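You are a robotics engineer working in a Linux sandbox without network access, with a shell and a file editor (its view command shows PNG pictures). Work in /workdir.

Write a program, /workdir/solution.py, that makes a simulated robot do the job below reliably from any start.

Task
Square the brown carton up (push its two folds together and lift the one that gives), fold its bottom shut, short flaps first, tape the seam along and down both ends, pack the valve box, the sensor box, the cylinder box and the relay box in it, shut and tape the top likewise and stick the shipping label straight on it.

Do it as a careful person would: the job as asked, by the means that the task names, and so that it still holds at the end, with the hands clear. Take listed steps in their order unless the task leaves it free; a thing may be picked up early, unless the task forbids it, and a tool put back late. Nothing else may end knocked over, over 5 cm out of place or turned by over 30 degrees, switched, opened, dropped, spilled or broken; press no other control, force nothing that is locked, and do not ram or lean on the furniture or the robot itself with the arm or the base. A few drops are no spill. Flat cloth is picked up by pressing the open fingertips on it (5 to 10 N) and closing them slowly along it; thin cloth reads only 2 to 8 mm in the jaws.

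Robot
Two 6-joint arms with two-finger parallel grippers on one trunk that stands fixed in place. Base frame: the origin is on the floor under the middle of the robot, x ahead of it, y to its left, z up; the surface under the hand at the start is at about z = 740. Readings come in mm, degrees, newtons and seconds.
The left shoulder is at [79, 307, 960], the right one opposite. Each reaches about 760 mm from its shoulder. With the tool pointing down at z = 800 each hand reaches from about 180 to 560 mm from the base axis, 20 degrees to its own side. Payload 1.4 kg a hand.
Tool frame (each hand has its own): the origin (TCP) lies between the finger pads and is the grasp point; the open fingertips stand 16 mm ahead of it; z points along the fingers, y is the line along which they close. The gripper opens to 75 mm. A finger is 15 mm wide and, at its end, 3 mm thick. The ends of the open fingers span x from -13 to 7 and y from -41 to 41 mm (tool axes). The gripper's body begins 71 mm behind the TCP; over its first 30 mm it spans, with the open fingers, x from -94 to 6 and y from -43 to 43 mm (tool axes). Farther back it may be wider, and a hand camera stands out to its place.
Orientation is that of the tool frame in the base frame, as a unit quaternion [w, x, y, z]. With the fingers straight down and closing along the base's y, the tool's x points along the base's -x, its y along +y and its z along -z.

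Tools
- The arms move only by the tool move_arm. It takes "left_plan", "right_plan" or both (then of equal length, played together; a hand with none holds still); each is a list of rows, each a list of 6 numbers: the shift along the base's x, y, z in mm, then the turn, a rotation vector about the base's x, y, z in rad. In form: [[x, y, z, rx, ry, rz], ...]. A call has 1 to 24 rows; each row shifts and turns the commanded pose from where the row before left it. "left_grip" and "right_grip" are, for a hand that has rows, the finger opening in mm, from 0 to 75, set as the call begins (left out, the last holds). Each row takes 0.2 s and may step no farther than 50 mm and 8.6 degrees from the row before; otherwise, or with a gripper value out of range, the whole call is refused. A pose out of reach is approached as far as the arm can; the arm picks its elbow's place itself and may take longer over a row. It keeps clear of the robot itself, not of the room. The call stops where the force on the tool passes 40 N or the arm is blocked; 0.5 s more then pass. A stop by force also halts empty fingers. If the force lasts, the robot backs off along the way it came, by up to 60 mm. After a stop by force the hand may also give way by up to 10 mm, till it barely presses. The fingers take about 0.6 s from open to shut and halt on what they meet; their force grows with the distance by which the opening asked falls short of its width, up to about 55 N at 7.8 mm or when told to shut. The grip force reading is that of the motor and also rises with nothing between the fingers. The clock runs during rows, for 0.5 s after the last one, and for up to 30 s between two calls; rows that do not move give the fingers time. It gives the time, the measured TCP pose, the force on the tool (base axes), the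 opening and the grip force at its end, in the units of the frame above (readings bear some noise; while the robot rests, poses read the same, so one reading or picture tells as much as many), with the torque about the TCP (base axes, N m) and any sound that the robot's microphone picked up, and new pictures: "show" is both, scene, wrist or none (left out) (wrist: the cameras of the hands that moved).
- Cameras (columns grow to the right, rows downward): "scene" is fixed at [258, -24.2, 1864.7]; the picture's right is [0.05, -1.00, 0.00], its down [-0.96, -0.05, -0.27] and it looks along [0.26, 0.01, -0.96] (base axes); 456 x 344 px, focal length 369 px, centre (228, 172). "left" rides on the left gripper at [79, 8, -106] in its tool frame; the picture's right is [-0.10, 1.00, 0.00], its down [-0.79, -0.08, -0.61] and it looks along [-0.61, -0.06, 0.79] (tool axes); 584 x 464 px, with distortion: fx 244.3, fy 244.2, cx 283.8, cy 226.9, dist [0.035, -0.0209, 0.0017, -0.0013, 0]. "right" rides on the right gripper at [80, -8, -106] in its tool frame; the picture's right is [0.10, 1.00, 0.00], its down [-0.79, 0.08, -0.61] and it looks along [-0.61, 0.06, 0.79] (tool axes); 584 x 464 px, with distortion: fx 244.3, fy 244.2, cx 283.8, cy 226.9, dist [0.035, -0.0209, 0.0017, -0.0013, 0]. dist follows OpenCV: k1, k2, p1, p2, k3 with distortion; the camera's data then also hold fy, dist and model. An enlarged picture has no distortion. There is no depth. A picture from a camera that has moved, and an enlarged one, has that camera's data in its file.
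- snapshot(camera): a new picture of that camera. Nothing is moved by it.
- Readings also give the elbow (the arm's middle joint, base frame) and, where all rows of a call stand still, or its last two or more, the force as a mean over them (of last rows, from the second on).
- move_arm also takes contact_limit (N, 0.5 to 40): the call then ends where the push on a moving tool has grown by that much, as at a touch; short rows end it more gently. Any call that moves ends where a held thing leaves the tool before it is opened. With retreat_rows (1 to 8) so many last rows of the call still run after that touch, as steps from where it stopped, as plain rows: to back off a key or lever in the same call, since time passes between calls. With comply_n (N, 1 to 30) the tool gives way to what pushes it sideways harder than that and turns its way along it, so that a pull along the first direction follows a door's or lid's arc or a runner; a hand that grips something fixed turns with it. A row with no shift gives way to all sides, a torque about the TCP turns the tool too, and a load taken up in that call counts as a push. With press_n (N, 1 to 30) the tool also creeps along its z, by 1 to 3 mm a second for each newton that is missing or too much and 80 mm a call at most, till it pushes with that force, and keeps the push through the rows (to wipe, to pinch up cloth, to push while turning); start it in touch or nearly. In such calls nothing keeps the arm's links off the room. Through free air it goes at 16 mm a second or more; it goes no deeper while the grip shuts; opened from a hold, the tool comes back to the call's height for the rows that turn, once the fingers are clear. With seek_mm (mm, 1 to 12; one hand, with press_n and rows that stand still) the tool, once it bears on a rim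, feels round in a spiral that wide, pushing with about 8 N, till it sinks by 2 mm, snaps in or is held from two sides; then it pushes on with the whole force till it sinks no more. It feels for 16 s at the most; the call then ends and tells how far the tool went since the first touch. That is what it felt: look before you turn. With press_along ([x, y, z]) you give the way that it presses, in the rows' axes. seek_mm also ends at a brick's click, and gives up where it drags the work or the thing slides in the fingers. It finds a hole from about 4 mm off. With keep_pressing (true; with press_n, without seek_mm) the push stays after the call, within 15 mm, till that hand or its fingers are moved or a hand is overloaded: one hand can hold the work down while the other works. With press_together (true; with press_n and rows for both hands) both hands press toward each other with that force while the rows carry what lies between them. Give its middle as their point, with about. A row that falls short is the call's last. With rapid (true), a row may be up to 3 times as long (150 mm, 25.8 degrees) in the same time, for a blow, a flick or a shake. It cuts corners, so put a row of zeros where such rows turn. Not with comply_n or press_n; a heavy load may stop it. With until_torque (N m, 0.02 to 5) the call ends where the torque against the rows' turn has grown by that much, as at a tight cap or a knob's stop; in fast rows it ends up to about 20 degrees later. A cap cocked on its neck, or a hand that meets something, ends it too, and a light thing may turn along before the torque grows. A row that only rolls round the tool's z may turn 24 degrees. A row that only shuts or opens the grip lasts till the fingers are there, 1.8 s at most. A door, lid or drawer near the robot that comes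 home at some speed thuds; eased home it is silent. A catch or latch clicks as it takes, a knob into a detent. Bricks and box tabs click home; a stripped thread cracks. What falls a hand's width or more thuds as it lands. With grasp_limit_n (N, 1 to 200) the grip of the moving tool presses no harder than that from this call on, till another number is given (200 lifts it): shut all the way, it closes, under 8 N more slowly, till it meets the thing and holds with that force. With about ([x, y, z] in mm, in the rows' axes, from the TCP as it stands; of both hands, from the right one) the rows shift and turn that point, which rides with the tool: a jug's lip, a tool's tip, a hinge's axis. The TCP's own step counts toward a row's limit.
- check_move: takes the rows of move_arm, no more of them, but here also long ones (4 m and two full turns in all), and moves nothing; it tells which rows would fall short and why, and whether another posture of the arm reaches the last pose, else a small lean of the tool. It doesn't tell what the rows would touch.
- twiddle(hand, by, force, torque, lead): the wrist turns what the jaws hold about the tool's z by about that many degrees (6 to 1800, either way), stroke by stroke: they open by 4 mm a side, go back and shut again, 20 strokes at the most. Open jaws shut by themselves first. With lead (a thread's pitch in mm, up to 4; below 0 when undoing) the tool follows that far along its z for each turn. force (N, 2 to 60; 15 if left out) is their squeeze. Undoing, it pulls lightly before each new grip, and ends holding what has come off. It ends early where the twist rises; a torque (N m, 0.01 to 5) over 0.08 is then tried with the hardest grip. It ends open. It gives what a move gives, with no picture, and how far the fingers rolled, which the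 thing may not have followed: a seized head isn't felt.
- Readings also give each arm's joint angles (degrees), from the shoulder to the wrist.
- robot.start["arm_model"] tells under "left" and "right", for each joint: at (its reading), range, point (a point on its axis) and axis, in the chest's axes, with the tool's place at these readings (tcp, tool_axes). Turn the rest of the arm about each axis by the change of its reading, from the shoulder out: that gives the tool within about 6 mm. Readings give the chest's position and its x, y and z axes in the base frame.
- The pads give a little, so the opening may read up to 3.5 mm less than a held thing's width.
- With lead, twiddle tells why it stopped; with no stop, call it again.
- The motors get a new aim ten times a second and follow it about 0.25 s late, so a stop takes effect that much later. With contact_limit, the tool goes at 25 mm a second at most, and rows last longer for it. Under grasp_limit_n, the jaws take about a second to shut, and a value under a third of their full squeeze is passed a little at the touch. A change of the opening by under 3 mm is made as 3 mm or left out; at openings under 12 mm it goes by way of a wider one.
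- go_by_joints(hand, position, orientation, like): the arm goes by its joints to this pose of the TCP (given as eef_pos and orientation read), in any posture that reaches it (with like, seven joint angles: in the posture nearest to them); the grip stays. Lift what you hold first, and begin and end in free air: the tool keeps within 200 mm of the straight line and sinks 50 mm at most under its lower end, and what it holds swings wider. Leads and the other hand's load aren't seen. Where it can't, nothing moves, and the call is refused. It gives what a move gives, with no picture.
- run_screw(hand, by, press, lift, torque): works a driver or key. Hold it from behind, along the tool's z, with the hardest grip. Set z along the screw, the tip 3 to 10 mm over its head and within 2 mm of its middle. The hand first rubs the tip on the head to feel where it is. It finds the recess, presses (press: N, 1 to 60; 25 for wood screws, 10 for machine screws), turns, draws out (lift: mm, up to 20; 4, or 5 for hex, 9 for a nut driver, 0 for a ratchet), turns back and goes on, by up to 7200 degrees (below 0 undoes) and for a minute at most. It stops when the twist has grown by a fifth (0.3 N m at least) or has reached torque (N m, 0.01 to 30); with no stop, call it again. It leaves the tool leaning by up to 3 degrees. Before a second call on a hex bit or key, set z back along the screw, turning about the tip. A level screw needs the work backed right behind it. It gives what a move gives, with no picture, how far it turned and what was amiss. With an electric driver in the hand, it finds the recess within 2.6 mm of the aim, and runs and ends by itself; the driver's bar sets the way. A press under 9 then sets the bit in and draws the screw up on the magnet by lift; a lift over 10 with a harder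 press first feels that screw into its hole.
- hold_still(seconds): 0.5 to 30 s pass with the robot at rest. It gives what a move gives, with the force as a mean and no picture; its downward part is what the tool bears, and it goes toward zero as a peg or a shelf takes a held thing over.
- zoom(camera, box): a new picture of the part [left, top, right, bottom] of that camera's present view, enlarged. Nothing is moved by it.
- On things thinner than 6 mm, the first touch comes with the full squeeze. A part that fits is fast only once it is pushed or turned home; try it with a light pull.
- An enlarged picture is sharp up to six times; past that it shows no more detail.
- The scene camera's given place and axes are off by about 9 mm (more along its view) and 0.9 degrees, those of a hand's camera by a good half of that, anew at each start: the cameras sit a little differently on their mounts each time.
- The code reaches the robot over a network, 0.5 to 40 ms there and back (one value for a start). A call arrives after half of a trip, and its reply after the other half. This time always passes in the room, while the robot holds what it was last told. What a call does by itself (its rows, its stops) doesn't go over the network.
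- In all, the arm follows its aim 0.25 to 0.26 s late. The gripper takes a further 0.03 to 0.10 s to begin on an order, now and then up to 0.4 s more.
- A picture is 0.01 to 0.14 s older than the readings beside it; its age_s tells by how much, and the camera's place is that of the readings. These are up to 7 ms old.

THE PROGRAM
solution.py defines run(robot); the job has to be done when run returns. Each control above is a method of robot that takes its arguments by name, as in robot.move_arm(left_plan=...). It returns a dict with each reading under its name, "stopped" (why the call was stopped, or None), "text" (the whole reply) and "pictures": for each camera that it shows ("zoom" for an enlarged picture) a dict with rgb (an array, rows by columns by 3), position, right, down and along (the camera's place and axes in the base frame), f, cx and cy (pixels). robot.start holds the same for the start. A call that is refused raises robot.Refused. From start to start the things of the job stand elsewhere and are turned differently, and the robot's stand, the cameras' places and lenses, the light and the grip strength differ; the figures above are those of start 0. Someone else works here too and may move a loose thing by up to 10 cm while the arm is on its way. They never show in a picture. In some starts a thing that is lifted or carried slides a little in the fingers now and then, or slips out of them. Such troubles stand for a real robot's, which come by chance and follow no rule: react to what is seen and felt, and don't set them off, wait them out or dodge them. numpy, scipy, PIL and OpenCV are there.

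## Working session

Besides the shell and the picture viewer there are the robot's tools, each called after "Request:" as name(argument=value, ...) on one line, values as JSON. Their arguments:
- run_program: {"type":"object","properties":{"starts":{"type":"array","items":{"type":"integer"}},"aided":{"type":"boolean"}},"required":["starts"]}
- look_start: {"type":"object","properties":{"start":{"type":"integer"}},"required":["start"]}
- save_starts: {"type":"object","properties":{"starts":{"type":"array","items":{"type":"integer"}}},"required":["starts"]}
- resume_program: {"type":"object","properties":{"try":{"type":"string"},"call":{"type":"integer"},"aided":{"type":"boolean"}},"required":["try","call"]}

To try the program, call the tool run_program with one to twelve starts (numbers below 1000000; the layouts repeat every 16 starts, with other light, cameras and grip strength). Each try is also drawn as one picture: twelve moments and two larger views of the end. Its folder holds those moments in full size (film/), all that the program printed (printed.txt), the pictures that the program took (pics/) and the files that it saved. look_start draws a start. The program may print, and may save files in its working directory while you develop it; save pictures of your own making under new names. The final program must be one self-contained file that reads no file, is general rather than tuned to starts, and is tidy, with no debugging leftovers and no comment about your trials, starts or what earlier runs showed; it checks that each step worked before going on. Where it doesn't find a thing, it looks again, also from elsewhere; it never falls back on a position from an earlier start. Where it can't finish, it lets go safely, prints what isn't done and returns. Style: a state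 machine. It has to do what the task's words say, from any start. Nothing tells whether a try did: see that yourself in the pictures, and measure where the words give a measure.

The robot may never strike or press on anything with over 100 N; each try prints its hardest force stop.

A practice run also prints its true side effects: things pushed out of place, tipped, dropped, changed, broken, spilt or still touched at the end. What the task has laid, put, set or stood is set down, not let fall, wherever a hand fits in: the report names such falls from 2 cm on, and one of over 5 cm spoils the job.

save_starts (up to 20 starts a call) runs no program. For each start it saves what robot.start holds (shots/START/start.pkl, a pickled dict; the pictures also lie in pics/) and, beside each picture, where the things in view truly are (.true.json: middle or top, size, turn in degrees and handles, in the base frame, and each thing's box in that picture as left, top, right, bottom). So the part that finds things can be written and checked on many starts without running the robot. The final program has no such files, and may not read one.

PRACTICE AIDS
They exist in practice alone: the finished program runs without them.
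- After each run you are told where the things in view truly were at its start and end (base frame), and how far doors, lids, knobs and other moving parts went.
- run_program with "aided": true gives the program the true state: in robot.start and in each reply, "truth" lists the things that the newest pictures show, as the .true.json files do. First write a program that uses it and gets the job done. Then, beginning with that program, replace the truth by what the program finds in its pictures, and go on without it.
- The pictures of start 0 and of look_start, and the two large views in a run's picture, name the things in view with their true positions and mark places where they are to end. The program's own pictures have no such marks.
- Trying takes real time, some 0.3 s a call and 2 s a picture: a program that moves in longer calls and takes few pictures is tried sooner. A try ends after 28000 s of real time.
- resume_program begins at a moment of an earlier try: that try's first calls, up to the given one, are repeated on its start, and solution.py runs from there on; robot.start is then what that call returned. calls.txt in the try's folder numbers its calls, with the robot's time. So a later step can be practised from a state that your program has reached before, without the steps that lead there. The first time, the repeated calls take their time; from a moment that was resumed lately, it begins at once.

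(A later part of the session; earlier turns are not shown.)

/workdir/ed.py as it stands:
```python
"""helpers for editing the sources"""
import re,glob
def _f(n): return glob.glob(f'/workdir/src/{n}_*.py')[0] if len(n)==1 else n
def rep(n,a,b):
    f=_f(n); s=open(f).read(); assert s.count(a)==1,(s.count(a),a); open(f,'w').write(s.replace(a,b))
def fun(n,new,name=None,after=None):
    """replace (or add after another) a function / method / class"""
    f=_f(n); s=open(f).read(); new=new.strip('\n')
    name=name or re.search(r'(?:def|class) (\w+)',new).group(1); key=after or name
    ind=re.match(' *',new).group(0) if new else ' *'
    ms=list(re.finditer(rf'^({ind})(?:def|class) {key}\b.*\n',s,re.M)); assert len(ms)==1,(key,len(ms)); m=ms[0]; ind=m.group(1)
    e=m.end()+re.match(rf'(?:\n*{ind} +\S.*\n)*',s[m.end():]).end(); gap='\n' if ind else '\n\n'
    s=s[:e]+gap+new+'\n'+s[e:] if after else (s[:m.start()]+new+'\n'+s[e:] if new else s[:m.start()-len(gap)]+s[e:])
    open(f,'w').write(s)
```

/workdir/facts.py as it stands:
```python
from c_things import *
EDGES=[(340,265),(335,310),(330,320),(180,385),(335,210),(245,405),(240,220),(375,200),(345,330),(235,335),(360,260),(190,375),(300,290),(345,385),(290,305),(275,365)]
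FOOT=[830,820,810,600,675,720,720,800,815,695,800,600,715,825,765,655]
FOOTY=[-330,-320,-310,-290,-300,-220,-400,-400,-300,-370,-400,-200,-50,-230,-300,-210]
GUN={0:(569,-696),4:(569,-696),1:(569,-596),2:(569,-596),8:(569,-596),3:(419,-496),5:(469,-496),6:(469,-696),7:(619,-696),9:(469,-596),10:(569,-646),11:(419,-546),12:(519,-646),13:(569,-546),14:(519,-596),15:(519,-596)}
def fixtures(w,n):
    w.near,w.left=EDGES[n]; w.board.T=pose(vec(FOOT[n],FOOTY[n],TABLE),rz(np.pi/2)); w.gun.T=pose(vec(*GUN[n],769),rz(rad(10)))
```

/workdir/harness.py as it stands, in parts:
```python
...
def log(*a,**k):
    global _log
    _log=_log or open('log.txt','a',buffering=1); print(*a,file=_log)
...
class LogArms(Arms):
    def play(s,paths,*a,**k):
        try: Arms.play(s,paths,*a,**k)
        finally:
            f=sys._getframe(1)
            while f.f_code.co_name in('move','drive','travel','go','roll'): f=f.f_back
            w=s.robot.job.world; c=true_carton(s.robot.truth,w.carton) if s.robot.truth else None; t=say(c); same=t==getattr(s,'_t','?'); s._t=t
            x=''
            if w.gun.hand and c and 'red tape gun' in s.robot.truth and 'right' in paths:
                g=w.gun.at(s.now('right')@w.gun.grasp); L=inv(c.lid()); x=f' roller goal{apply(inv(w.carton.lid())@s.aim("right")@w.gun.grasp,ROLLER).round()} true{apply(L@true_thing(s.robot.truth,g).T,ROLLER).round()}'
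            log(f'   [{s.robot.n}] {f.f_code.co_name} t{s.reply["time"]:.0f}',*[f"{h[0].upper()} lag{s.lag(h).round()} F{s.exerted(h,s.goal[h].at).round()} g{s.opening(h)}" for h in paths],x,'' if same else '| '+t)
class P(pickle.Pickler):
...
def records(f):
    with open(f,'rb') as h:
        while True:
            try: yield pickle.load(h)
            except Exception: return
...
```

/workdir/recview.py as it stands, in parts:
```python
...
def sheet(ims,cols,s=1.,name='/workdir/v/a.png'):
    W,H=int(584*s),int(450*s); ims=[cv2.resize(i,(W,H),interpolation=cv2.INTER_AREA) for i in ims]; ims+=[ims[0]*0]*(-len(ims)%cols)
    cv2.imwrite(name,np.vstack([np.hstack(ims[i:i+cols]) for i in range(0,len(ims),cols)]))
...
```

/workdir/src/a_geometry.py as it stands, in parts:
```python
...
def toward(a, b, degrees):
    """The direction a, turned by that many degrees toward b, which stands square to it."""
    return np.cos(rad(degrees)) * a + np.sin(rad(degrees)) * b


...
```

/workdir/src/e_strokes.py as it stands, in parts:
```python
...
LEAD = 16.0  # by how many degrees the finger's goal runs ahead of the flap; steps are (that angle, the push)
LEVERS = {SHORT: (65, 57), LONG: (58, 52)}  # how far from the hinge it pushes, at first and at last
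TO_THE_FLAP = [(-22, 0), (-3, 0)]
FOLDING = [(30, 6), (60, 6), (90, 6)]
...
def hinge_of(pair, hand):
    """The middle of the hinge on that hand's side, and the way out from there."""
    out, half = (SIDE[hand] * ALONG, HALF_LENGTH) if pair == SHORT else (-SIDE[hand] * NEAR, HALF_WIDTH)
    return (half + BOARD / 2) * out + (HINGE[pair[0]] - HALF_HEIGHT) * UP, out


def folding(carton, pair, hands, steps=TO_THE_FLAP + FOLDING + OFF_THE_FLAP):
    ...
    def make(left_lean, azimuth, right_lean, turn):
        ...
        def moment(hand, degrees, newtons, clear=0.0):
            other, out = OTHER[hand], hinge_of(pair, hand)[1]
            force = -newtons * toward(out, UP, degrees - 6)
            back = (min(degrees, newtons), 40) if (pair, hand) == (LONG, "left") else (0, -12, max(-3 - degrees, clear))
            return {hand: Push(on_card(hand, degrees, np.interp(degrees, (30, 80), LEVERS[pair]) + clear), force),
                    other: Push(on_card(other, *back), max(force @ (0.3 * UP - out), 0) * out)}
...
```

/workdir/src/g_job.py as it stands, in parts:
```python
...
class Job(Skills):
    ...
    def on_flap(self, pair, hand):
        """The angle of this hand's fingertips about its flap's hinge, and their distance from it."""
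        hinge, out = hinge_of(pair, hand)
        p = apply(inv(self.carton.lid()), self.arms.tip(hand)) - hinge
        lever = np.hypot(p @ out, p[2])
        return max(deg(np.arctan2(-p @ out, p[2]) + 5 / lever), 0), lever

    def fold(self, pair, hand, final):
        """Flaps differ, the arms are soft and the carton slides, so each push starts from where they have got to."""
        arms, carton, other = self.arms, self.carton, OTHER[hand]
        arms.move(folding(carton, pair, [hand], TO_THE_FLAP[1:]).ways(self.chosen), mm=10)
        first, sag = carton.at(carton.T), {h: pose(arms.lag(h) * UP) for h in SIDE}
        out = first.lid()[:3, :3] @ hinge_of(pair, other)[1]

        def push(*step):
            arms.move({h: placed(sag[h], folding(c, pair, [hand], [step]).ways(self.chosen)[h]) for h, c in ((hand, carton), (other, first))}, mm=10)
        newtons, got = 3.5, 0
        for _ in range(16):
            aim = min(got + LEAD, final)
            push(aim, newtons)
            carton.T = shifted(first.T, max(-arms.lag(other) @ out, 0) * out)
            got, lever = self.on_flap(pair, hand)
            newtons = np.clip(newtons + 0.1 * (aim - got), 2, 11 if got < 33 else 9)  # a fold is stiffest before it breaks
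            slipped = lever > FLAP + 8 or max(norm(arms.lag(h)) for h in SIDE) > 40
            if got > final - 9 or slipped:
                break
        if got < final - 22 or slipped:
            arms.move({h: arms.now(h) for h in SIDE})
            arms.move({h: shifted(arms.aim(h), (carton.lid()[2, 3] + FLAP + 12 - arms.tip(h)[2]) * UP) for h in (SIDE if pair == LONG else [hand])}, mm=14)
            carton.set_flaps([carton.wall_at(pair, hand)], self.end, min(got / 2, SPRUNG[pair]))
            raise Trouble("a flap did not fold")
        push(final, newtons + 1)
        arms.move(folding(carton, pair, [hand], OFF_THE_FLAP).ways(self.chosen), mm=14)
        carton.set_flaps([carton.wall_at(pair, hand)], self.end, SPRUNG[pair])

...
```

Request:
run_program(starts=[1,2,3,9], aided=true)

```text
start 1: the program ran to its end; ended at 773 s after 554 calls; force stops 0; side effects: none; picture: runs/079_start1/film.png
truly, at the start (base frame, mm): brown carton middle [520.0, -205.0, 742.0], turned -90.0 degrees; valve box middle [457.0, 202.0, 758.0], turned -145.0 degrees; brown carton inside top [475.0, -205.0, 818.0], turned -90.0 degrees; sensor box middle [409.0, 15.0, 754.0], turned -85.0 degrees; cylinder box middle [610.0, 170.0, 756.0], turned 90.0 degrees; relay box middle [574.0, -47.0, 757.0], turned 66.0 degrees; shipping label middle [665.0, 10.0, 815.0], turned -90.0 degrees; brown carton front bottom flap middle [431.0, -205.0, 742.0], turned to 0.0 degrees (shut 90.0, open 0.0); brown carton back bottom flap middle [431.0, -355.0, 751.0], turned to 0.0 degrees (shut 90.0, open 0.0); brown carton left bottom flap middle [435.0, -170.0, 748.0], turned to 0.0 degrees (shut 90.0, open 0.0); brown carton back wall middle [520.0, -355.0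, 751.0], turned to 178.0 degrees (shut 90.0, open 0.0); brown carton left wall middle [520.0, -170.0, 748.0], turned to 2.0 degrees (shut 90.0, open 0.0); brown carton front top flap middle [609.0, -205.0, 742.0], turned to 0.0 degrees (shut 90.0, open 0.0); brown carton left top flap middle [605.0, -170.0, 748.0], turned to 0.0 degrees (shut 90.0, open 0.0); brown carton back top flap middle [609.0, -355.0, 751.0], turned to 0.0 degrees (shut 90.0, open 0.0)
truly, at the end (base frame, mm): brown carton middle [516.0, -100.0, 792.0], turned -58.0 degrees; shipping label middle [417.0, -167.0, 845.0], turned -150.0 degrees
truly, parts that move: brown carton front bottom flap turns from 90 (shut) to 0 (open) degrees: 0 at the start, -2.5 to 90.5 on the way, 90 at the end; brown carton back bottom flap turns from 90 (shut) to 0 (open) degrees: 0 at the start, -10.8 to 90.5 on the way, 90 at the end; brown carton left bottom flap turns from 90 (shut) to 0 (open) degrees: 0 at the start, 0 to 172 on the way, 89.7 at the end; brown carton back wall turns from 90 (shut) to 0 (open) degrees: 178 at the start, 47.1 to 178 on the way, 92.6 at the end; brown carton left wall turns from 90 (shut) to 0 (open) degrees: 2 at the start, 2 to 132.9 on the way, 87.4 at the end; brown carton front top flap turns from 90 (shut) to 0 (open) degrees: 0 at the start, -1.5 to 90.6 on the way, 90.5 at the end; brown carton left top flap turns from 90 (shut) to 0 (open) degrees: 0 at the start, 0 to 172 on the way, 99.9 at the end; brown carton back top flap turns from 90 (shut) to 0 (open) degrees: 0 at the start, -1.1 to 90.6 on the way, 90.4 at the end
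fold_long_flaps: a flap did not fold
all done

start 2: the program ran to its end; ended at 634 s after 464 calls; force stops 0; side effects: none; picture: runs/079_start2/film.png
truly, at the start (base frame, mm): brown carton middle [520.0, -205.0, 742.0], turned -90.0 degrees; valve box middle [633.0, 165.0, 758.0], turned -150.0 degrees; brown carton inside top [475.0, -205.0, 818.0], turned -90.0 degrees; sensor box middle [423.0, 197.0, 754.0], turned -33.0 degrees; cylinder box middle [495.0, 81.0, 756.0], turned 106.0 degrees; relay box middle [550.0, 277.0, 757.0], turned 53.0 degrees; shipping label middle [665.0, 10.0, 815.0], turned -90.0 degrees; brown carton left bottom flap middle [435.0, -170.0, 748.0], turned to 0.0 degrees (shut 90.0, open 0.0); brown carton front bottom flap middle [431.0, -205.0, 742.0], turned to 0.0 degrees (shut 90.0, open 0.0); brown carton left wall middle [520.0, -170.0, 748.0], turned to 2.0 degrees (shut 90.0, open 0.0); brown carton back bottom flap middle [431.0, -355.0, 751.0], turned to 0.0 degrees (shut 90.0, open 0.0); brown carton back wall middle [520.0, -355.0, 751.0], turned to 178.0 degrees (shut 90.0, open 0.0); brown carton left top flap middle [605.0, -170.0, 748.0], turned to 0.0 degrees (shut 90.0, open 0.0); brown carton front top flap middle [609.0, -205.0, 742.0], turned to 0.0 degrees (shut 90.0, open 0.0); brown carton back top flap middle [609.0, -355.0, 751.0], turned to 0.0 degrees (shut 90.0, open 0.0); label feeder middle [696.0, 10.0, 777.0], turned -90.0 degrees
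truly, at the end (base frame, mm): brown carton middle [515.0, -207.0, 792.0], turned -70.0 degrees; valve box middle [393.0, -248.0, 764.0], turned 110.0 degrees; brown carton inside top [443.0, -233.0, 748.0], turned -70.0 degrees; sensor box middle [489.0, -221.0, 760.0], turned 112.0 degrees; cylinder box middle [452.0, -251.0, 763.0], turned -69.0 degrees; relay box middle [385.0, 109.0, 757.0], turned 31.0 degrees; shipping label middle [665.0, 10.0, 815.0], turned -90.0 degrees; brown carton left wall middle [406.0, -131.0, 792.0], turned to 87.4 degrees (shut 90.0, open 0.0); brown carton left top flap middle [406.0, -132.0, 877.0], turned to 1.1 degrees (shut 90.0, open 0.0); brown carton left bottom flap middle [420.0, -166.0, 746.0], turned to 90.0 degrees (shut 90.0, open 0.0); label feeder middle [696.0, 10.0, 777.0], turned -90.0 degrees; brown carton front top flap middle [514.0, -207.0, 881.0], turned to 1.0 degrees (shut 90.0, open 0.0); brown carton front bottom flap middle [479.0, -220.0, 742.0], turned to 90.3 degrees (shut 90.0, open 0.0); brown carton back bottom flap middle [409.0, -253.0, 742.0], turned to 90.3 degrees (shut 90.0, open 0.0); brown carton back wall middle [373.0, -266.0, 792.0], turned to 92.6 degrees (shut 90.0, open 0.0); brown carton back top flap middle [373.0, -266.0, 881.0], turned to 0.4 degrees (shut 90.0, open 0.0)
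truly, parts that move: brown carton left bottom flap turns from 90 (shut) to 0 (open) degrees: 0 at the start, 0 to 172 on the way, 90 at the end; brown carton front bottom flap turns from 90 (shut) to 0 (open) degrees: 0 at the start, -0.7 to 90.6 on the way, 90.3 at the end; brown carton left wall turns from 90 (shut) to 0 (open) degrees: 2 at the start, 2 to 135 on the way, 87.4 at the end; brown carton back bottom flap turns from 90 (shut) to 0 (open) degrees: 0 at the start, -11.7 to 90.6 on the way, 90.3 at the end; brown carton back wall turns from 90 (shut) to 0 (open) degrees: 178 at the start, 45 to 178 on the way, 92.6 at the end; brown carton left top flap turns from 90 (shut) to 0 (open) degrees: 0 at the start, 0 to 3.2 on the way, 1.1 at the end; brown carton front top flap turns from 90 (shut) to 0 (open) degrees: 0 at the start, -0.1 to 3.9 on the way, 1 at the end; brown carton back top flap turns from 90 (shut) to 0 (open) degrees: 0 at the start, -0.6 to 8.5 on the way, 0.4 at the end
fold_long_flaps: a flap did not fold
pack: the arm was stopped (stopped in row 5 (right hand): the held thing left the tool; the commanded pose is now the measured one)
pack: the arm was stopped (stopped in row 3 (left hand): the held thing left the tool; the commanded pose is now the measured one)
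pack: the relay box does not go down

start 3: the program ran to its end; ended at 664 s after 460 calls; force stops 0; side effects: none; picture: runs/079_start3/film.png
truly, at the start (base frame, mm): brown carton middle [312.0, -94.0, 742.0], turned -59.0 degrees; valve box middle [440.0, 136.0, 758.0], turned -11.0 degrees; brown carton inside top [274.0, -116.0, 818.0], turned -59.0 degrees; sensor box middle [572.0, 311.0, 754.0], turned 60.0 degrees; cylinder box middle [297.0, 167.0, 756.0], turned 171.0 degrees; relay box middle [479.0, 249.0, 757.0], turned 60.0 degrees; shipping label middle [566.0, 118.0, 815.0], turned -93.0 degrees; brown carton left wall middle [294.0, -63.0, 748.0], turned to 2.0 degrees (shut 90.0, open 0.0); brown carton left top flap middle [367.0, -20.0, 748.0], turned to 0.0 degrees (shut 90.0, open 0.0); brown carton left bottom flap middle [221.0, -106.0, 748.0], turned to 0.0 degrees (shut 90.0, open 0.0); brown carton front top flap middle [389.0, -48.0, 742.0], turned to 0.0 degrees (shut 90.0, open 0.0); brown carton front bottom flap middle [236.0, -139.0, 742.0], turned to 0.0 degrees (shut 90.0, open 0.0); brown carton back wall middle [388.0, -223.0, 751.0], turned to 178.0 degrees (shut 90.0, open 0.0); brown carton back top flap middle [465.0, -177.0, 751.0], turned to 0.0 degrees (shut 90.0, open 0.0); brown carton back bottom flap middle [312.0, -268.0, 751.0], turned to 0.0 degrees (shut 90.0, open 0.0); label feeder middle [597.0, 117.0, 777.0], turned -93.0 degrees
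truly, at the end (base frame, mm): brown carton middle [514.0, -214.0, 792.0], turned -71.0 degrees; valve box middle [391.0, -254.0, 764.0], turned 109.0 degrees; brown carton inside top [442.0, -239.0, 748.0], turned -71.0 degrees; sensor box middle [488.0, -225.0, 761.0], turned -71.0 degrees; cylinder box middle [449.0, -251.0, 763.0], turned -72.0 degrees; relay box middle [482.0, -228.0, 792.0], turned -71.0 degrees; shipping label middle [566.0, 118.0, 815.0], turned -93.0 degrees; red tape gun middle [423.0, -483.0, 769.0], turned 27.0 degrees; brown carton back top flap middle [371.0, -269.0, 881.0], turned to 0.2 degrees (shut 90.0, open 0.0); brown carton back wall middle [371.0, -269.0, 792.0], turned to 92.6 degrees (shut 90.0, open 0.0)
truly, parts that move: brown carton left wall turns from 90 (shut) to 0 (open) degrees: 2 at the start, 2 to 133.2 on the way, 87.4 at the end; brown carton left top flap turns from 90 (shut) to 0 (open) degrees: 0 at the start, 0 to 172 on the way, 98.4 at the end; brown carton left bottom flap turns from 90 (shut) to 0 (open) degrees: 0 at the start, 0 to 172 on the way, 89.7 at the end; brown carton front top flap turns from 90 (shut) to 0 (open) degrees: 0 at the start, -1.4 to 2.6 on the way, -1.4 at the end; brown carton front bottom flap turns from 90 (shut) to 0 (open) degrees: 0 at the start, -2.2 to 90.5 on the way, 90 at the end; brown carton back wall turns from 90 (shut) to 0 (open) degrees: 178 at the start, 46.8 to 178 on the way, 92.6 at the end; brown carton back top flap turns from 90 (shut) to 0 (open) degrees: 0 at the start, -0.7 to 5.9 on the way, 0.2 at the end; brown carton back bottom flap turns from 90 (shut) to 0 (open) degrees: 0 at the start, -10.5 to 90.5 on the way, 90 at the end
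crease: the right flap was not pinched flat
crease: the right flap was not pinched flat
crease: the right flap was not pinched flat
crease: the right flap was not pinched flat

start 9: the program ran to its end; ended at 870 s after 644 calls; force stops 0; side effects: none; picture: runs/079_start9/film.png
truly, at the start (base frame, mm): brown carton middle [477.0, -153.0, 742.0], turned -82.0 degrees; valve box middle [434.0, 100.0, 758.0], turned -24.0 degrees; brown carton inside top [433.0, -159.0, 818.0], turned -82.0 degrees; sensor box middle [338.0, -15.0, 754.0], turned 172.0 degrees; cylinder box middle [312.0, 83.0, 756.0], turned 41.0 degrees; relay box middle [551.0, 118.0, 757.0], turned -96.0 degrees; shipping label middle [624.0, 10.0, 815.0], turned -102.0 degrees; brown carton front bottom flap middle [389.0, -165.0, 742.0], turned to 0.0 degrees (shut 90.0, open 0.0); brown carton left bottom flap middle [388.0, -130.0, 748.0], turned to 0.0 degrees (shut 90.0, open 0.0); brown carton back bottom flap middle [410.0, -314.0, 751.0], turned to 0.0 degrees (shut 90.0, open 0.0); brown carton left wall middle [472.0, -118.0, 748.0], turned to 2.0 degrees (shut 90.0, open 0.0); brown carton back wall middle [498.0, -302.0, 751.0], turned to 178.0 degrees (shut 90.0, open 0.0); brown carton front top flap middle [565.0, -141.0, 742.0], turned to 0.0 degrees (shut 90.0, open 0.0); brown carton left top flap middle [556.0, -107.0, 748.0], turned to 0.0 degrees (shut 90.0, open 0.0); brown carton back top flap middle [586.0, -289.0, 751.0], turned to 0.0 degrees (shut 90.0, open 0.0); label feeder middle [655.0, 3.0, 777.0], turned -102.0 degrees
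truly, at the end (base frame, mm): brown carton middle [503.0, -114.0, 792.0], turned -58.0 degrees; cylinder box middle [441.0, -158.0, 763.0], turned -57.0 degrees; shipping label middle [624.0, 10.0, 815.0], turned -102.0 degrees; brown carton right wall middle [500.0, -252.0, 792.0], turned to 87.4 degrees (shut 90.0, open 0.0); brown carton left wall middle [379.0, -64.0, 792.0], turned to 87.4 degrees (shut 90.0, open 0.0); brown carton right top flap middle [478.0, -221.0, 832.0], turned to 100.1 degrees (shut 90.0, open 0.0); brown carton right bottom flap middle [478.0, -221.0, 745.0], turned to 89.7 degrees (shut 90.0, open 0.0); brown carton left bottom flap middle [401.0, -95.0, 745.0], turned to 89.7 degrees (shut 90.0, open 0.0); brown carton left top flap middle [401.0, -95.0, 833.0], turned to 99.4 degrees (shut 90.0, open 0.0); brown carton back top flap middle [409.0, -181.0, 843.0], turned to 90.5 degrees (shut 90.0, open 0.0); brown carton front top flap middle [470.0, -135.0, 843.0], turned to 90.5 degrees (shut 90.0, open 0.0); brown carton back bottom flap middle [409.0, -181.0, 742.0], turned to 90.0 degrees (shut 90.0, open 0.0); brown carton front bottom flap middle [470.0, -135.0, 742.0], turned to 90.0 degrees (shut 90.0, open 0.0); brown carton back wall middle [377.0, -202.0, 792.0], turned to 92.6 degrees (shut 90.0, open 0.0); leaflet middle [783.0, -384.0, 873.0], turned -93.0 degrees; label feeder middle [655.0, 3.0, 777.0], turned -102.0 degrees
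truly, parts that move: brown carton front bottom flap turns from 90 (shut) to 0 (open) degrees: 0 at the start, -1.6 to 90.5 on the way, 90 at the end; brown carton left bottom flap turns from 90 (shut) to 0 (open) degrees: 0 at the start, 0 to 172 on the way, 89.7 at the end; brown carton back bottom flap turns from 90 (shut) to 0 (open) degrees: 0 at the start, -10.3 to 90.5 on the way, 90 at the end; brown carton left wall turns from 90 (shut) to 0 (open) degrees: 2 at the start, 2 to 135 on the way, 87.4 at the end; brown carton back wall turns from 90 (shut) to 0 (open) degrees: 178 at the start, 45 to 178 on the way, 92.6 at the end; brown carton front top flap turns from 90 (shut) to 0 (open) degrees: 0 at the start, -1 to 90.6 on the way, 90.5 at the end; brown carton left top flap turns from 90 (shut) to 0 (open) degrees: 0 at the start, 0 to 172 on the way, 99.4 at the end; brown carton back top flap turns from 90 (shut) to 0 (open) degrees: 0 at the start, -0.6 to 90.6 on the way, 90.5 at the end
fold_long_flaps: a flap did not fold
tape: the tape did not go down the second end
tape: the flaps do not shut
tape: the flaps do not shut
```

View /workdir/runs/079_start1/film.png

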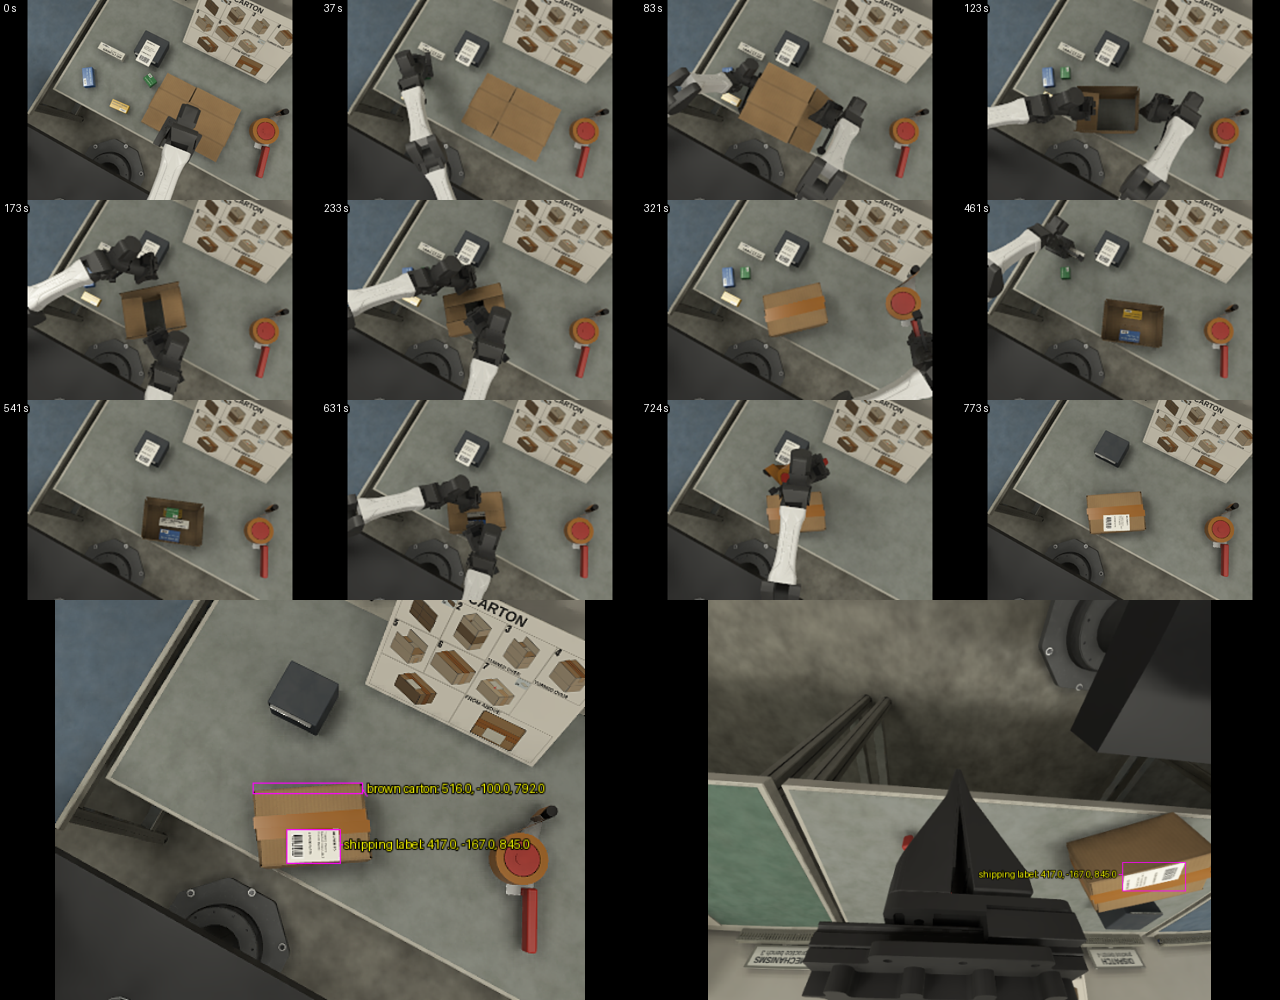

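```bash
cd /workdir; cat ctx; for r in 1 2 9; do ./ctx 079_start$r 9 0 1 | sed 's/ g0.0//g; s/ sq8. lb[0-9]* rb[0-9]*//' | cut -c1-150; done
```

```text
#!/bin/bash
# ctx run [before after nth]: the log round a mishap
n=$(./lg $1 | grep -n '^!!\|Traceback' | sed -n "${4:-1}p" | cut -d: -f1); ./lg $1 | sed -n "$((n-${2:-10}>0?n-${2:-10}:1)),$((n+${3:-2}))p" | cut -c1-${W:-190}
 [131] push t185 L lag[-6 -8 4] F[-5 -4 -7] R lag[6 2 2] F[3 3 0] | (432,-150,866) y130 roll-180 fb10 bb41
 [132] push t186 L lag[-6 -8 3] F[-4 -4 -8] R lag[6 3 2] F[3 3 -1] | (432,-150,866) y130 roll-180 fb10 bb46
 [133] push t186 L lag[-7 -10 5] F[-4 -4 -8] R lag[6 3 2] F[3 2 -1] | (432,-150,866) y130 roll-180 fb10 bb52
 [134] push t187 L lag[-10 -12 3] F[-3 -4 -9] R lag[7 4 2] F[2 2 -1] | (432,-150,866) y130 roll-180 fb9 bb54
 [135] push t188 L lag[-11 -13 2] F[-3 -5 -10] R lag[9 4 3] F[2 2 -1] | (432,-150,866) y130 roll180 fb7 bb54
 [136] push t189 L lag[-11 -14 4] F[-3 -5 -9] R lag[9 4 3] F[3 2 -1] | (432,-150,866) y130 roll-180 fb7 bb55
 [137] push t189 L lag[-11 -14 3] F[-3 -5 -10] R lag[9 4 2] F[3 2 -2] | (432,-150,866) y130 roll-180 fb7 bb56
 [138] fold t190 L lag[-12 -5 -8] F[-2 0 0] R lag[5 3 2] F[0 1 0] | (432,-151,866) y130 roll180 fb4 bb37 ft2
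 [139] fold t192 L lag[-5 -6 1] F[-1 -1 0] R lag[0 2 1] F[0 0 0] | (424,-154,866) y130 roll180 bb28
!! fold_long_flaps: a flap did not fold
 [123] push t174 L lag[-9 -12 4] F[-6 -5 -7] R lag[6 4 5] F[5 4 -1] | (438,-161,866) y130 roll180 fb12 bb27 ft3
 [124] push t175 L lag[-9 -12 5] F[-6 -5 -7] R lag[6 4 5] F[5 4 -1] 
 [125] push t176 L lag[-9 -12 5] F[-6 -5 -7] R lag[6 4 5] F[5 4 -1] 
 [126] push t176 L lag[-8 -11 5] F[-6 -5 -6] R lag[6 4 5] F[5 4 -1] 
 [127] push t177 L lag[-7 -10 5] F[-6 -5 -6] R lag[6 4 5] F[4 3 -1] | (438,-161,866) y130 roll180 fb12 bb33 ft3
 [128] push t178 L lag[-6 -10 5] F[-5 -5 -7] R lag[6 4 5] F[4 3 0] | (438,-161,866) y130 roll-180 fb11 bb36 ft3
 [129] push t178 L lag[-8 -11 3] F[-5 -5 -8] R lag[6 4 5] F[4 3 -1] | (438,-161,866) y130 roll-180 fb11 bb38 ft3
 [130] fold t179 L lag[-11 -7 -6] F[-1 -1 0] R lag[6 5 3] F[2 2 -2] | (438,-161,866) y130 roll-180 fb5 bb24 ft3
 [131] fold t181 L lag[-6 -6 -1] F[-1 0 0] R lag[-1 4 3] F[0 1 -1] | (438,-160,866) y129 roll180 bb16
!! fold_long_flaps: a flap did not fold
 [143] push t206 L lag[-7 -13 5] F[-6 -6 -6] R lag[4 4 3] F[4 4 -1] | (430,-164,866) y132 roll-180 fb12 bb26 ft3
 [144] push t207 L lag[-8 -13 5] F[-6 -6 -6] R lag[4 4 4] F[4 4 -1] 
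 [145] push t208 L lag[-7 -12 5] F[-6 -5 -6] R lag[4 4 4] F[5 4 -1] 
 [146] push t208 L lag[-7 -13 5] F[-6 -6 -6] R lag[4 4 4] F[4 4 -1] 
 [147] push t209 L lag[-7 -13 5] F[-6 -6 -6] R lag[4 4 4] F[4 4 -1] | (430,-164,866) y132 roll-180 fb12 bb27 ft3
 [148] push t210 L lag[-7 -13 5] F[-6 -6 -6] R lag[4 4 4] F[4 4 -1] 
 [149] push t211 L lag[-7 -13 5] F[-6 -6 -6] R lag[4 4 4] F[4 4 -1] 
 [150] fold t212 L lag[-8 -5 -3] F[-1 -1 0] R lag[5 4 1] F[2 1 -1] | (430,-164,866) y133 roll180 fb4 bb23 ft2
 [151] fold t213 L lag[-7 -7 -2] F[-1 -1 0] R lag[0 4 1] F[0 1 -1] | (431,-162,866) y134 roll180 bb13
!! fold_long_flaps: a flap did not fold
```

```bash
cd /workdir && cat > /tmp/e.py <<'E'
from ed import *
rep('e','LEVERS = {SHORT: (65, 57), LONG: (58, 52)}  # how far from the hinge it pushes, at first and at last\n','')
rep('e','LEVERS[pair]','(65, 56)')
rep('e','''            other, out = OTHER[hand], hinge_of(pair, hand)[1]
            force = -newtons * toward(out, UP, degrees - 6)
            back = (min(degrees, newtons), 40) if (pair, hand) == (LONG, "left") else''','''            other, out, high = OTHER[hand], hinge_of(pair, hand)[1], (pair, hand) == (LONG, "left")
            force = -newtons * toward(out, UP, degrees - (11 if high else 6))
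            back = (min(degrees, newtons), 40) if high else''')
rep('g','11 if got < 33 else 9)  # a fold is stiffest before it breaks','14)')
rep('g','for _ in range(16):','for _ in range(20):')
rep('harness.py','''            log(f'   [{s.robot.n}] {f.f_code.co_name} t''','''            if f.f_code.co_name=='push':
                v=f.f_back.f_locals; x=' N%.1f got%.0f lever%.0f'%(v['newtons'],*s.robot.job.on_flap(v['pair'],v['hand']))
            log(f'   [{s.robot.n}] {f.f_code.co_name} t''')
E
PYTHONPATH=. python /tmp/e.py; for k in 2 3 4; do W=200 ./ctx 079_start2 7 6 $k | sed 's/ sq8. lb[0-9]* rb[0-9]*//; s/F\[[^]]*\]//g'; echo; done
```

```text
 [272] approach t372 R lag[-6 -4 1]  g74.9 
 [275] look r cpu0.3 valve box (377,14,758) y1 err [-5.7 6.7 0.3] [0 0 -0.2] 50/52;
 [276] take t375 R lag[2 4 0]  g74.9 | (446,-233,792) y110 roll0 fb90 bb90
 [277] grip t377 R lag[3 3 3]  g44.8 
 [278] take t378 R lag[2 3 4]  g44.8 
 [279] !move_arm: stopped in row 5 (right hand): the held thing left the tool; the commanded pose is now the measured one
 [279] approach t380 R lag[0 0 0]  g23.4 
!! pack: the arm was stopped (stopped in row 5 (right hand): the held thing left the tool; the commanded pose is now the measured one)
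 [280] back_off t380 L lag[0 0 0]  g64.6 R lag[0 0 -2]  g1.6 
 [281] let_go t381 R lag[0 -1 -3]  g31.7 
 [282] back_off t382 R lag[1 0 0]  g31.7 
 search carton 0.74 (444,-226,792) y110 roll0 fb89 bb87 lt2 ft3
 refuted valve box 4/37
 search valve box 0.74 (390,38,758) y-4

 [291] approach t393 L lag[-1 0 1]  g64.6 | (446,-233,792) y110 roll0 fb90 bb90
 [292] approach t394 L lag[-3 2 1]  g74.9 
 [295] look l cpu0.2 valve box (387,41,758) y-5 err [-5.3 9 0] [0.1 0.1 -0.8] 72/75;
 [296] take t397 L lag[-4 0 1]  g74.9 
 [297] grip t399 L lag[-3 -2 5]  g44.8 
 [298] !move_arm: stopped in row 3 (left hand): the held thing left the tool; the commanded pose is now the measured one
 [298] take t400 L lag[0 0 0]  g20.8 
!! pack: the arm was stopped (stopped in row 3 (left hand): the held thing left the tool; the commanded pose is now the measured one)
 [299] back_off t402 L lag[1 0 -1]  g0.0 R lag[0 -4 4]  g31.7 
 [300] let_go t402 L lag[0 0 0]  g30.1 
 [301] back_off t404 L lag[1 0 2]  g30.1 
 search carton 0.73 (444,-226,792) y109 roll0 fb89 bb87 lt4 ft2
 refuted valve box 39/96
 search valve box 0.79 (390,44,758) y-5

 [424] take t581 R lag[-3 0 0]  g71.7 
 [425] grip t584 R lag[-2 1 4]  g39.7 
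 [426] take t585 R lag[-3 0 -2]  g39.4 
 [427] approach t591 R lag[0 1 0]  g39.4 
 [430] look r cpu0.2 carton (436,-229,793) y110 roll0 fb89 bb87 lt5 bt-2 err [-8.2 7.3 0.8] [0.1 0.2 -0.4] 129/135; relay box (435,-224,949) y-71 err [-14.7 15 23.1] [0 0 4.3] 17/24;
 [431] pack t594 R lag[1 0 1]  g39.4 | (444,-236,792) y110 roll0 fb90 bb90
 [432] pack t595 R lag[2 2 -25]  g39.4 | (444,-236,792) y110 roll0 fb90 bb90 lt5
!! pack: the relay box does not go down
 [433] back_off t596 L lag[5 -1 1]  g59.5 R lag[0 0 -2]  g39.4 | (444,-236,792) y110 roll0 fb90 bb90 lt5
 [434] back_off t598 R lag[-2 1 1]  g39.4 | (444,-236,792) y110 roll0 fb90 bb87
 search carton 0.33 None
 [438] look lr cpu0.7 carton (433,-231,793) y109 roll0 fb89 bb87 lt5 bt-2 err [-11.5 5.8 0.6] [0.3 0.2 -0.8] 164/181;
 [439] park t600 L lag[7 -1 1]  g59.5 
 [442] look r cpu0.2 relay box (473,-220,901) y-70 err [-14.7 11.4 10.2] [0 0 9.7] 28/32;
```

```bash
cd /workdir && cat replay.py; cat recview.py; ./lg 079_start2 | grep "look r.*carton.*box" | sed 's/carton.*; \(.* box\)/\1/' | cut -c1-150;  for r in 1 3 9; do ./lg 079_start$r | grep "look r.*carton.*box\|packed" | sed 's/carton.*; \(.* box\)/\1/' | cut -c1-150; done
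```

```text
"""replays a recorded look offline: j,views,d = setup(run,call)"""
import sys; sys.path[:0]=['/workdir/src','/workdir']
from harness import *
class Fake:
    class Refused(Exception): pass
    def __init__(s,pics): s.pics=pics; s.job=None
    def nxt(s):
        d=s.pics.pop(0); p=dict(d['pic']); p['rgb']=cv2.imdecode(np.frombuffer(p['rgb'],np.uint8),1); return {'pictures':{d['key']:p}}
    def snapshot(s,camera): return s.nxt()
    def zoom(s,camera,box): return s.nxt()
    def hold_still(s,seconds): return s.after or s.job.arms.reply
def setup(run,call):
    """call: the number on the look's log line"""
    rs=list(records(f'/workdir/runs/{run}/rec.pkl'))
    e=[i for i,(k,n,d) in enumerate(rs) if k=='seen' and n==call][0]; b=max(i for i in range(e) if rs[i][0]=='look')
    R=Fake([d for k,n,d in rs[b:e] if k=='pic']); d=rs[b][2]; j=thaw(d['job'],R); R.job=j; j.eyes.unused=[]; R.after=rs[e][2].get('reply'); R.truth=rs[e][2]['truth']
    things=[t for n in d['things'] for t in j.world.things if t.name==n]
    return j,things,d
def relook(run,call):
    j,things,d=setup(run,call); out=j.eyes.look(things,d['hands'],*d['a'],**d['k']); T=j.arms.robot.truth
    print(run,call,*[f'{t.name} {say(t)}'+(' MISSING' if t in out else '')+(f' err {wrong(t,true_thing(T,t))}' if T and t.T is not None else '')+' %d/%d;'%j.eyes.tally.get(t.name,(0,0)) for t in things]); return j
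"""recview.py try first last [cols scale]: montage of the recorded pictures"""
import sys,glob,pickle,cv2,numpy as np
def records(f):
    with open(glob.glob(f'/workdir/runs/{f}*/rec.pkl')[0],'rb') as h:
        while True:
            try: yield pickle.load(h)
            except Exception: return
def sheet(ims,cols,s=1.,name='/workdir/v/a.png'):
    W,H=int(584*s),int(450*s); ims=[cv2.resize(i,(W,H),interpolation=cv2.INTER_AREA) for i in ims]; ims+=[ims[0]*0]*(-len(ims)%cols)
    cv2.imwrite(name,np.vstack([np.hstack(ims[i:i+cols]) for i in range(0,len(ims),cols)]))
if __name__=='__main__':
    a=sys.argv; ims=[]
    for k,n,d in records(a[1]):
        if k=='pic' and int(a[2])<=n<=int(a[3]):
            im=cv2.imdecode(np.frombuffer(d['pic']['rgb'],np.uint8),1)[...,::-1].copy(); cv2.putText(im,f'{n} {d["args"].get("camera","")}',(5,25),0,.9,(0,255,255),2); ims.append(im)
    sheet(ims,int(a[4]) if len(a)>4 else 4,float(a[5]) if len(a)>5 else .7)
 [333] look r cpu0.2 valve box (436,-225,951) y-71 err [-7.3 5.7 -0.2] [0 0 -0.5] 40/40;
 [366] look r cpu0.2 sensor box (431,-225,958) y-70 err [-7.8 9.2 -3.2] [0 0 -0.5] 0/0;
 [399] look r cpu0.2 cylinder box (440,-239,960) y-69 err [-8.8 9.2 -1.6] [0 0 0.8] 9/12;
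 [430] look r cpu0.2 relay box (435,-224,949) y-71 err [-14.7 15 23.1] [0 0 4.3] 17/24;
 [287] look r cpu0.5 valve box (437,-227,953) y-71 err [-5.6 -6.5 -1.6] [0 0 -1.6] 35/35;
 packed valve box True [1 18 -78] true [5 11 -79] y2 tilt0
 [318] look r cpu0.5 sensor box (434,-228,957) y-71 err [-5.3 -6.8 0] [0 0 -0.7] 0/0;
 packed valve box True [3 46 -78] true [5 40 -80] y0 tilt0
 packed sensor box True [1 -49 -82] true [6 -54 -84] y0 tilt0
 [348] look r cpu0.4 cylinder box (443,-238,957) y-70 err [-5.1 -8.1 -0.3] [0 0 -1.3] 15/19;
 packed valve box True [3 48 -78] true [6 42 -80] y-1 tilt0
 packed sensor box True [3 -51 -82] true [6 -56 -84] y0 tilt0
 packed cylinder box True [-10 -6 -80] true [-6 -13 -82] y1 tilt0
 [378] look r cpu0.5 relay box (437,-224,961) y-70 err [-6 -7.1 -1.2] [0 0 -1.5] 27/27;
 packed valve box True [3 50 -78] true [6 43 -80] y0 tilt0
 packed sensor box True [1 -55 -82] true [6 -55 -84] y1 tilt0
 packed cylinder box True [-12 -4 -80] true [-6 -13 -82] y2 tilt0
 packed relay box True [4 -43 -51] true [8 -50 -53] y1 tilt0
 packed valve box True [3 50 -78] true [9 42 -81] y-1 tilt3
 packed sensor box False [1 -55 -82] true [8 -56 -84] y1 tilt0
 packed cylinder box False [2 -4 -80] true [4 -12 -82] y1 tilt0
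 packed relay box True [6 -43 -51] true [10 -50 -53] y0 tilt0
 [221] look r cpu0.2 valve box (433,-228,955) y-70 err [-1.8 -1.8 -2.8] [0 0 -1.7] 37/37;
 packed valve box True [3 15 -78] true [1 12 -78] y3 tilt1
 [251] look r cpu0.2 sensor box (429,-227,953) y-71 err [-1.4 -0.4 -6.5] [0 0 -0.6] 0/0;
 packed valve box True [7 35 -78] true [4 45 -81] y-4 tilt3
 packed sensor box True [4 -43 -82] true [1 -48 -83] y0 tilt1
 [271] look r cpu0.2 cylinder box (433,-241,957) y-70 err [-3.1 0.5 -4.3] [0 0 0.5] 16/17;
 packed valve box True [9 53 -78] true [3 48 -81] y0 tilt3
 packed sensor box True [6 -51 -82] true [1 -54 -84] y0 tilt0
 packed cylinder box True [-15 -4 -80] true [-16 -9 -82] y-1 tilt0
 [303] look r cpu0.2 relay box (431,-227,957) y-70 err [-1.5 -1.3 -3] [0 0 -0.2] 23/23;
 packed valve box True [9 53 -78] true [3 48 -81] y0 tilt3
 packed sensor box False [6 -51 -82] true [1 -53 -84] y0 tilt0
 packed cylinder box True [-15 -4 -80] true [-16 -8 -82] y-1 tilt0
 packed relay box True [6 -45 -51] true [0 -47 -53] y0 tilt0
 packed valve box True [5 53 -78] true [3 48 -81] y0 tilt3
 packed sensor box False [6 -51 -82] true [3 -54 -84] y0 tilt0
 packed cylinder box False [-2 -4 -80] true [-7 -8 -82] y-1 tilt0
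 packed relay box True [6 -43 -51] true [2 -47 -53] y0 tilt0
 [298] look r cpu0.3 valve box (437,-233,955) y-71 err [7.8 3.4 1.5] [0 0 0.2] 39/39;
 packed valve box True [1 14 -78] true [-1 21 -78] y0 tilt1
 [328] look r cpu0.2 sensor box (426,-228,957) y-71 err [7 6.9 -3.4] [0 0 0.3] 0/0;
 packed valve box False [1 14 -78] true [1 56 -80] y-2 tilt0
 packed sensor box True [1 -45 -82] true [-3 -40 -84] y-1 tilt0
 [348] look r cpu0.2 cylinder box (426,-245,957) y-70 err [4.5 5.7 -3.8] [0 0 0.8] 19/23;
 packed valve box True [3 10 -78] true [1 58 -80] y0 tilt0
 packed sensor box True [1 -49 -82] true [-3 -46 -84] y1 tilt0
 packed cylinder box True [-16 -2 -80] true [-18 3 -82] y0 tilt0
 [380] look r cpu0.2 relay box (425,-235,964) y-71 err [5.9 4.3 4.2] [0 0 -0.2] 28/29;
 packed valve box True [3 10 -78] true [1 57 -80] y0 tilt0
 packed sensor box True [3 -15 -82] true [-4 -45 -84] y1 tilt0
 packed cylinder box True [-16 -2 -80] true [-19 3 -82] y0 tilt0
 packed relay box True [0 -45 -51] true [-3 -39 -53] y-1 tilt0
 packed valve box False [3 10 -78] true [2 57 -81] y-1 tilt3
 packed sensor box False [3 -15 -82] true [-1 -46 -84] y0 tilt0
 packed cylinder box False [2 -2 -80] true [-1 2 -82] y0 tilt0
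 packed relay box True [4 -43 -51] true [0 -39 -53] y-2 tilt0
```

```bash
cd /workdir && cat > pv.py <<'E'
"""pv.py cols scale run:call[,call..] ...: montage of chosen recorded pictures"""
import sys; from recview import *
ims=[]
for a in sys.argv[3:]:
    r,cs=a.split(':'); cs=[int(c) for c in cs.split(',')]
    for k,n,d in records(r):
        if k=='pic' and n in cs:
            im=cv2.imdecode(np.frombuffer(d['pic']['rgb'],np.uint8),1)[...,::-1].copy(); cv2.putText(im,f'{r} {n}',(5,25),0,.8,(0,255,255),2); ims.append(im)
sheet(ims,int(sys.argv[1]),float(sys.argv[2]))
E
python pv.py 4 .68 079_start2:332,333,365,366,398,399,429,430
```

```text
(no output)
```

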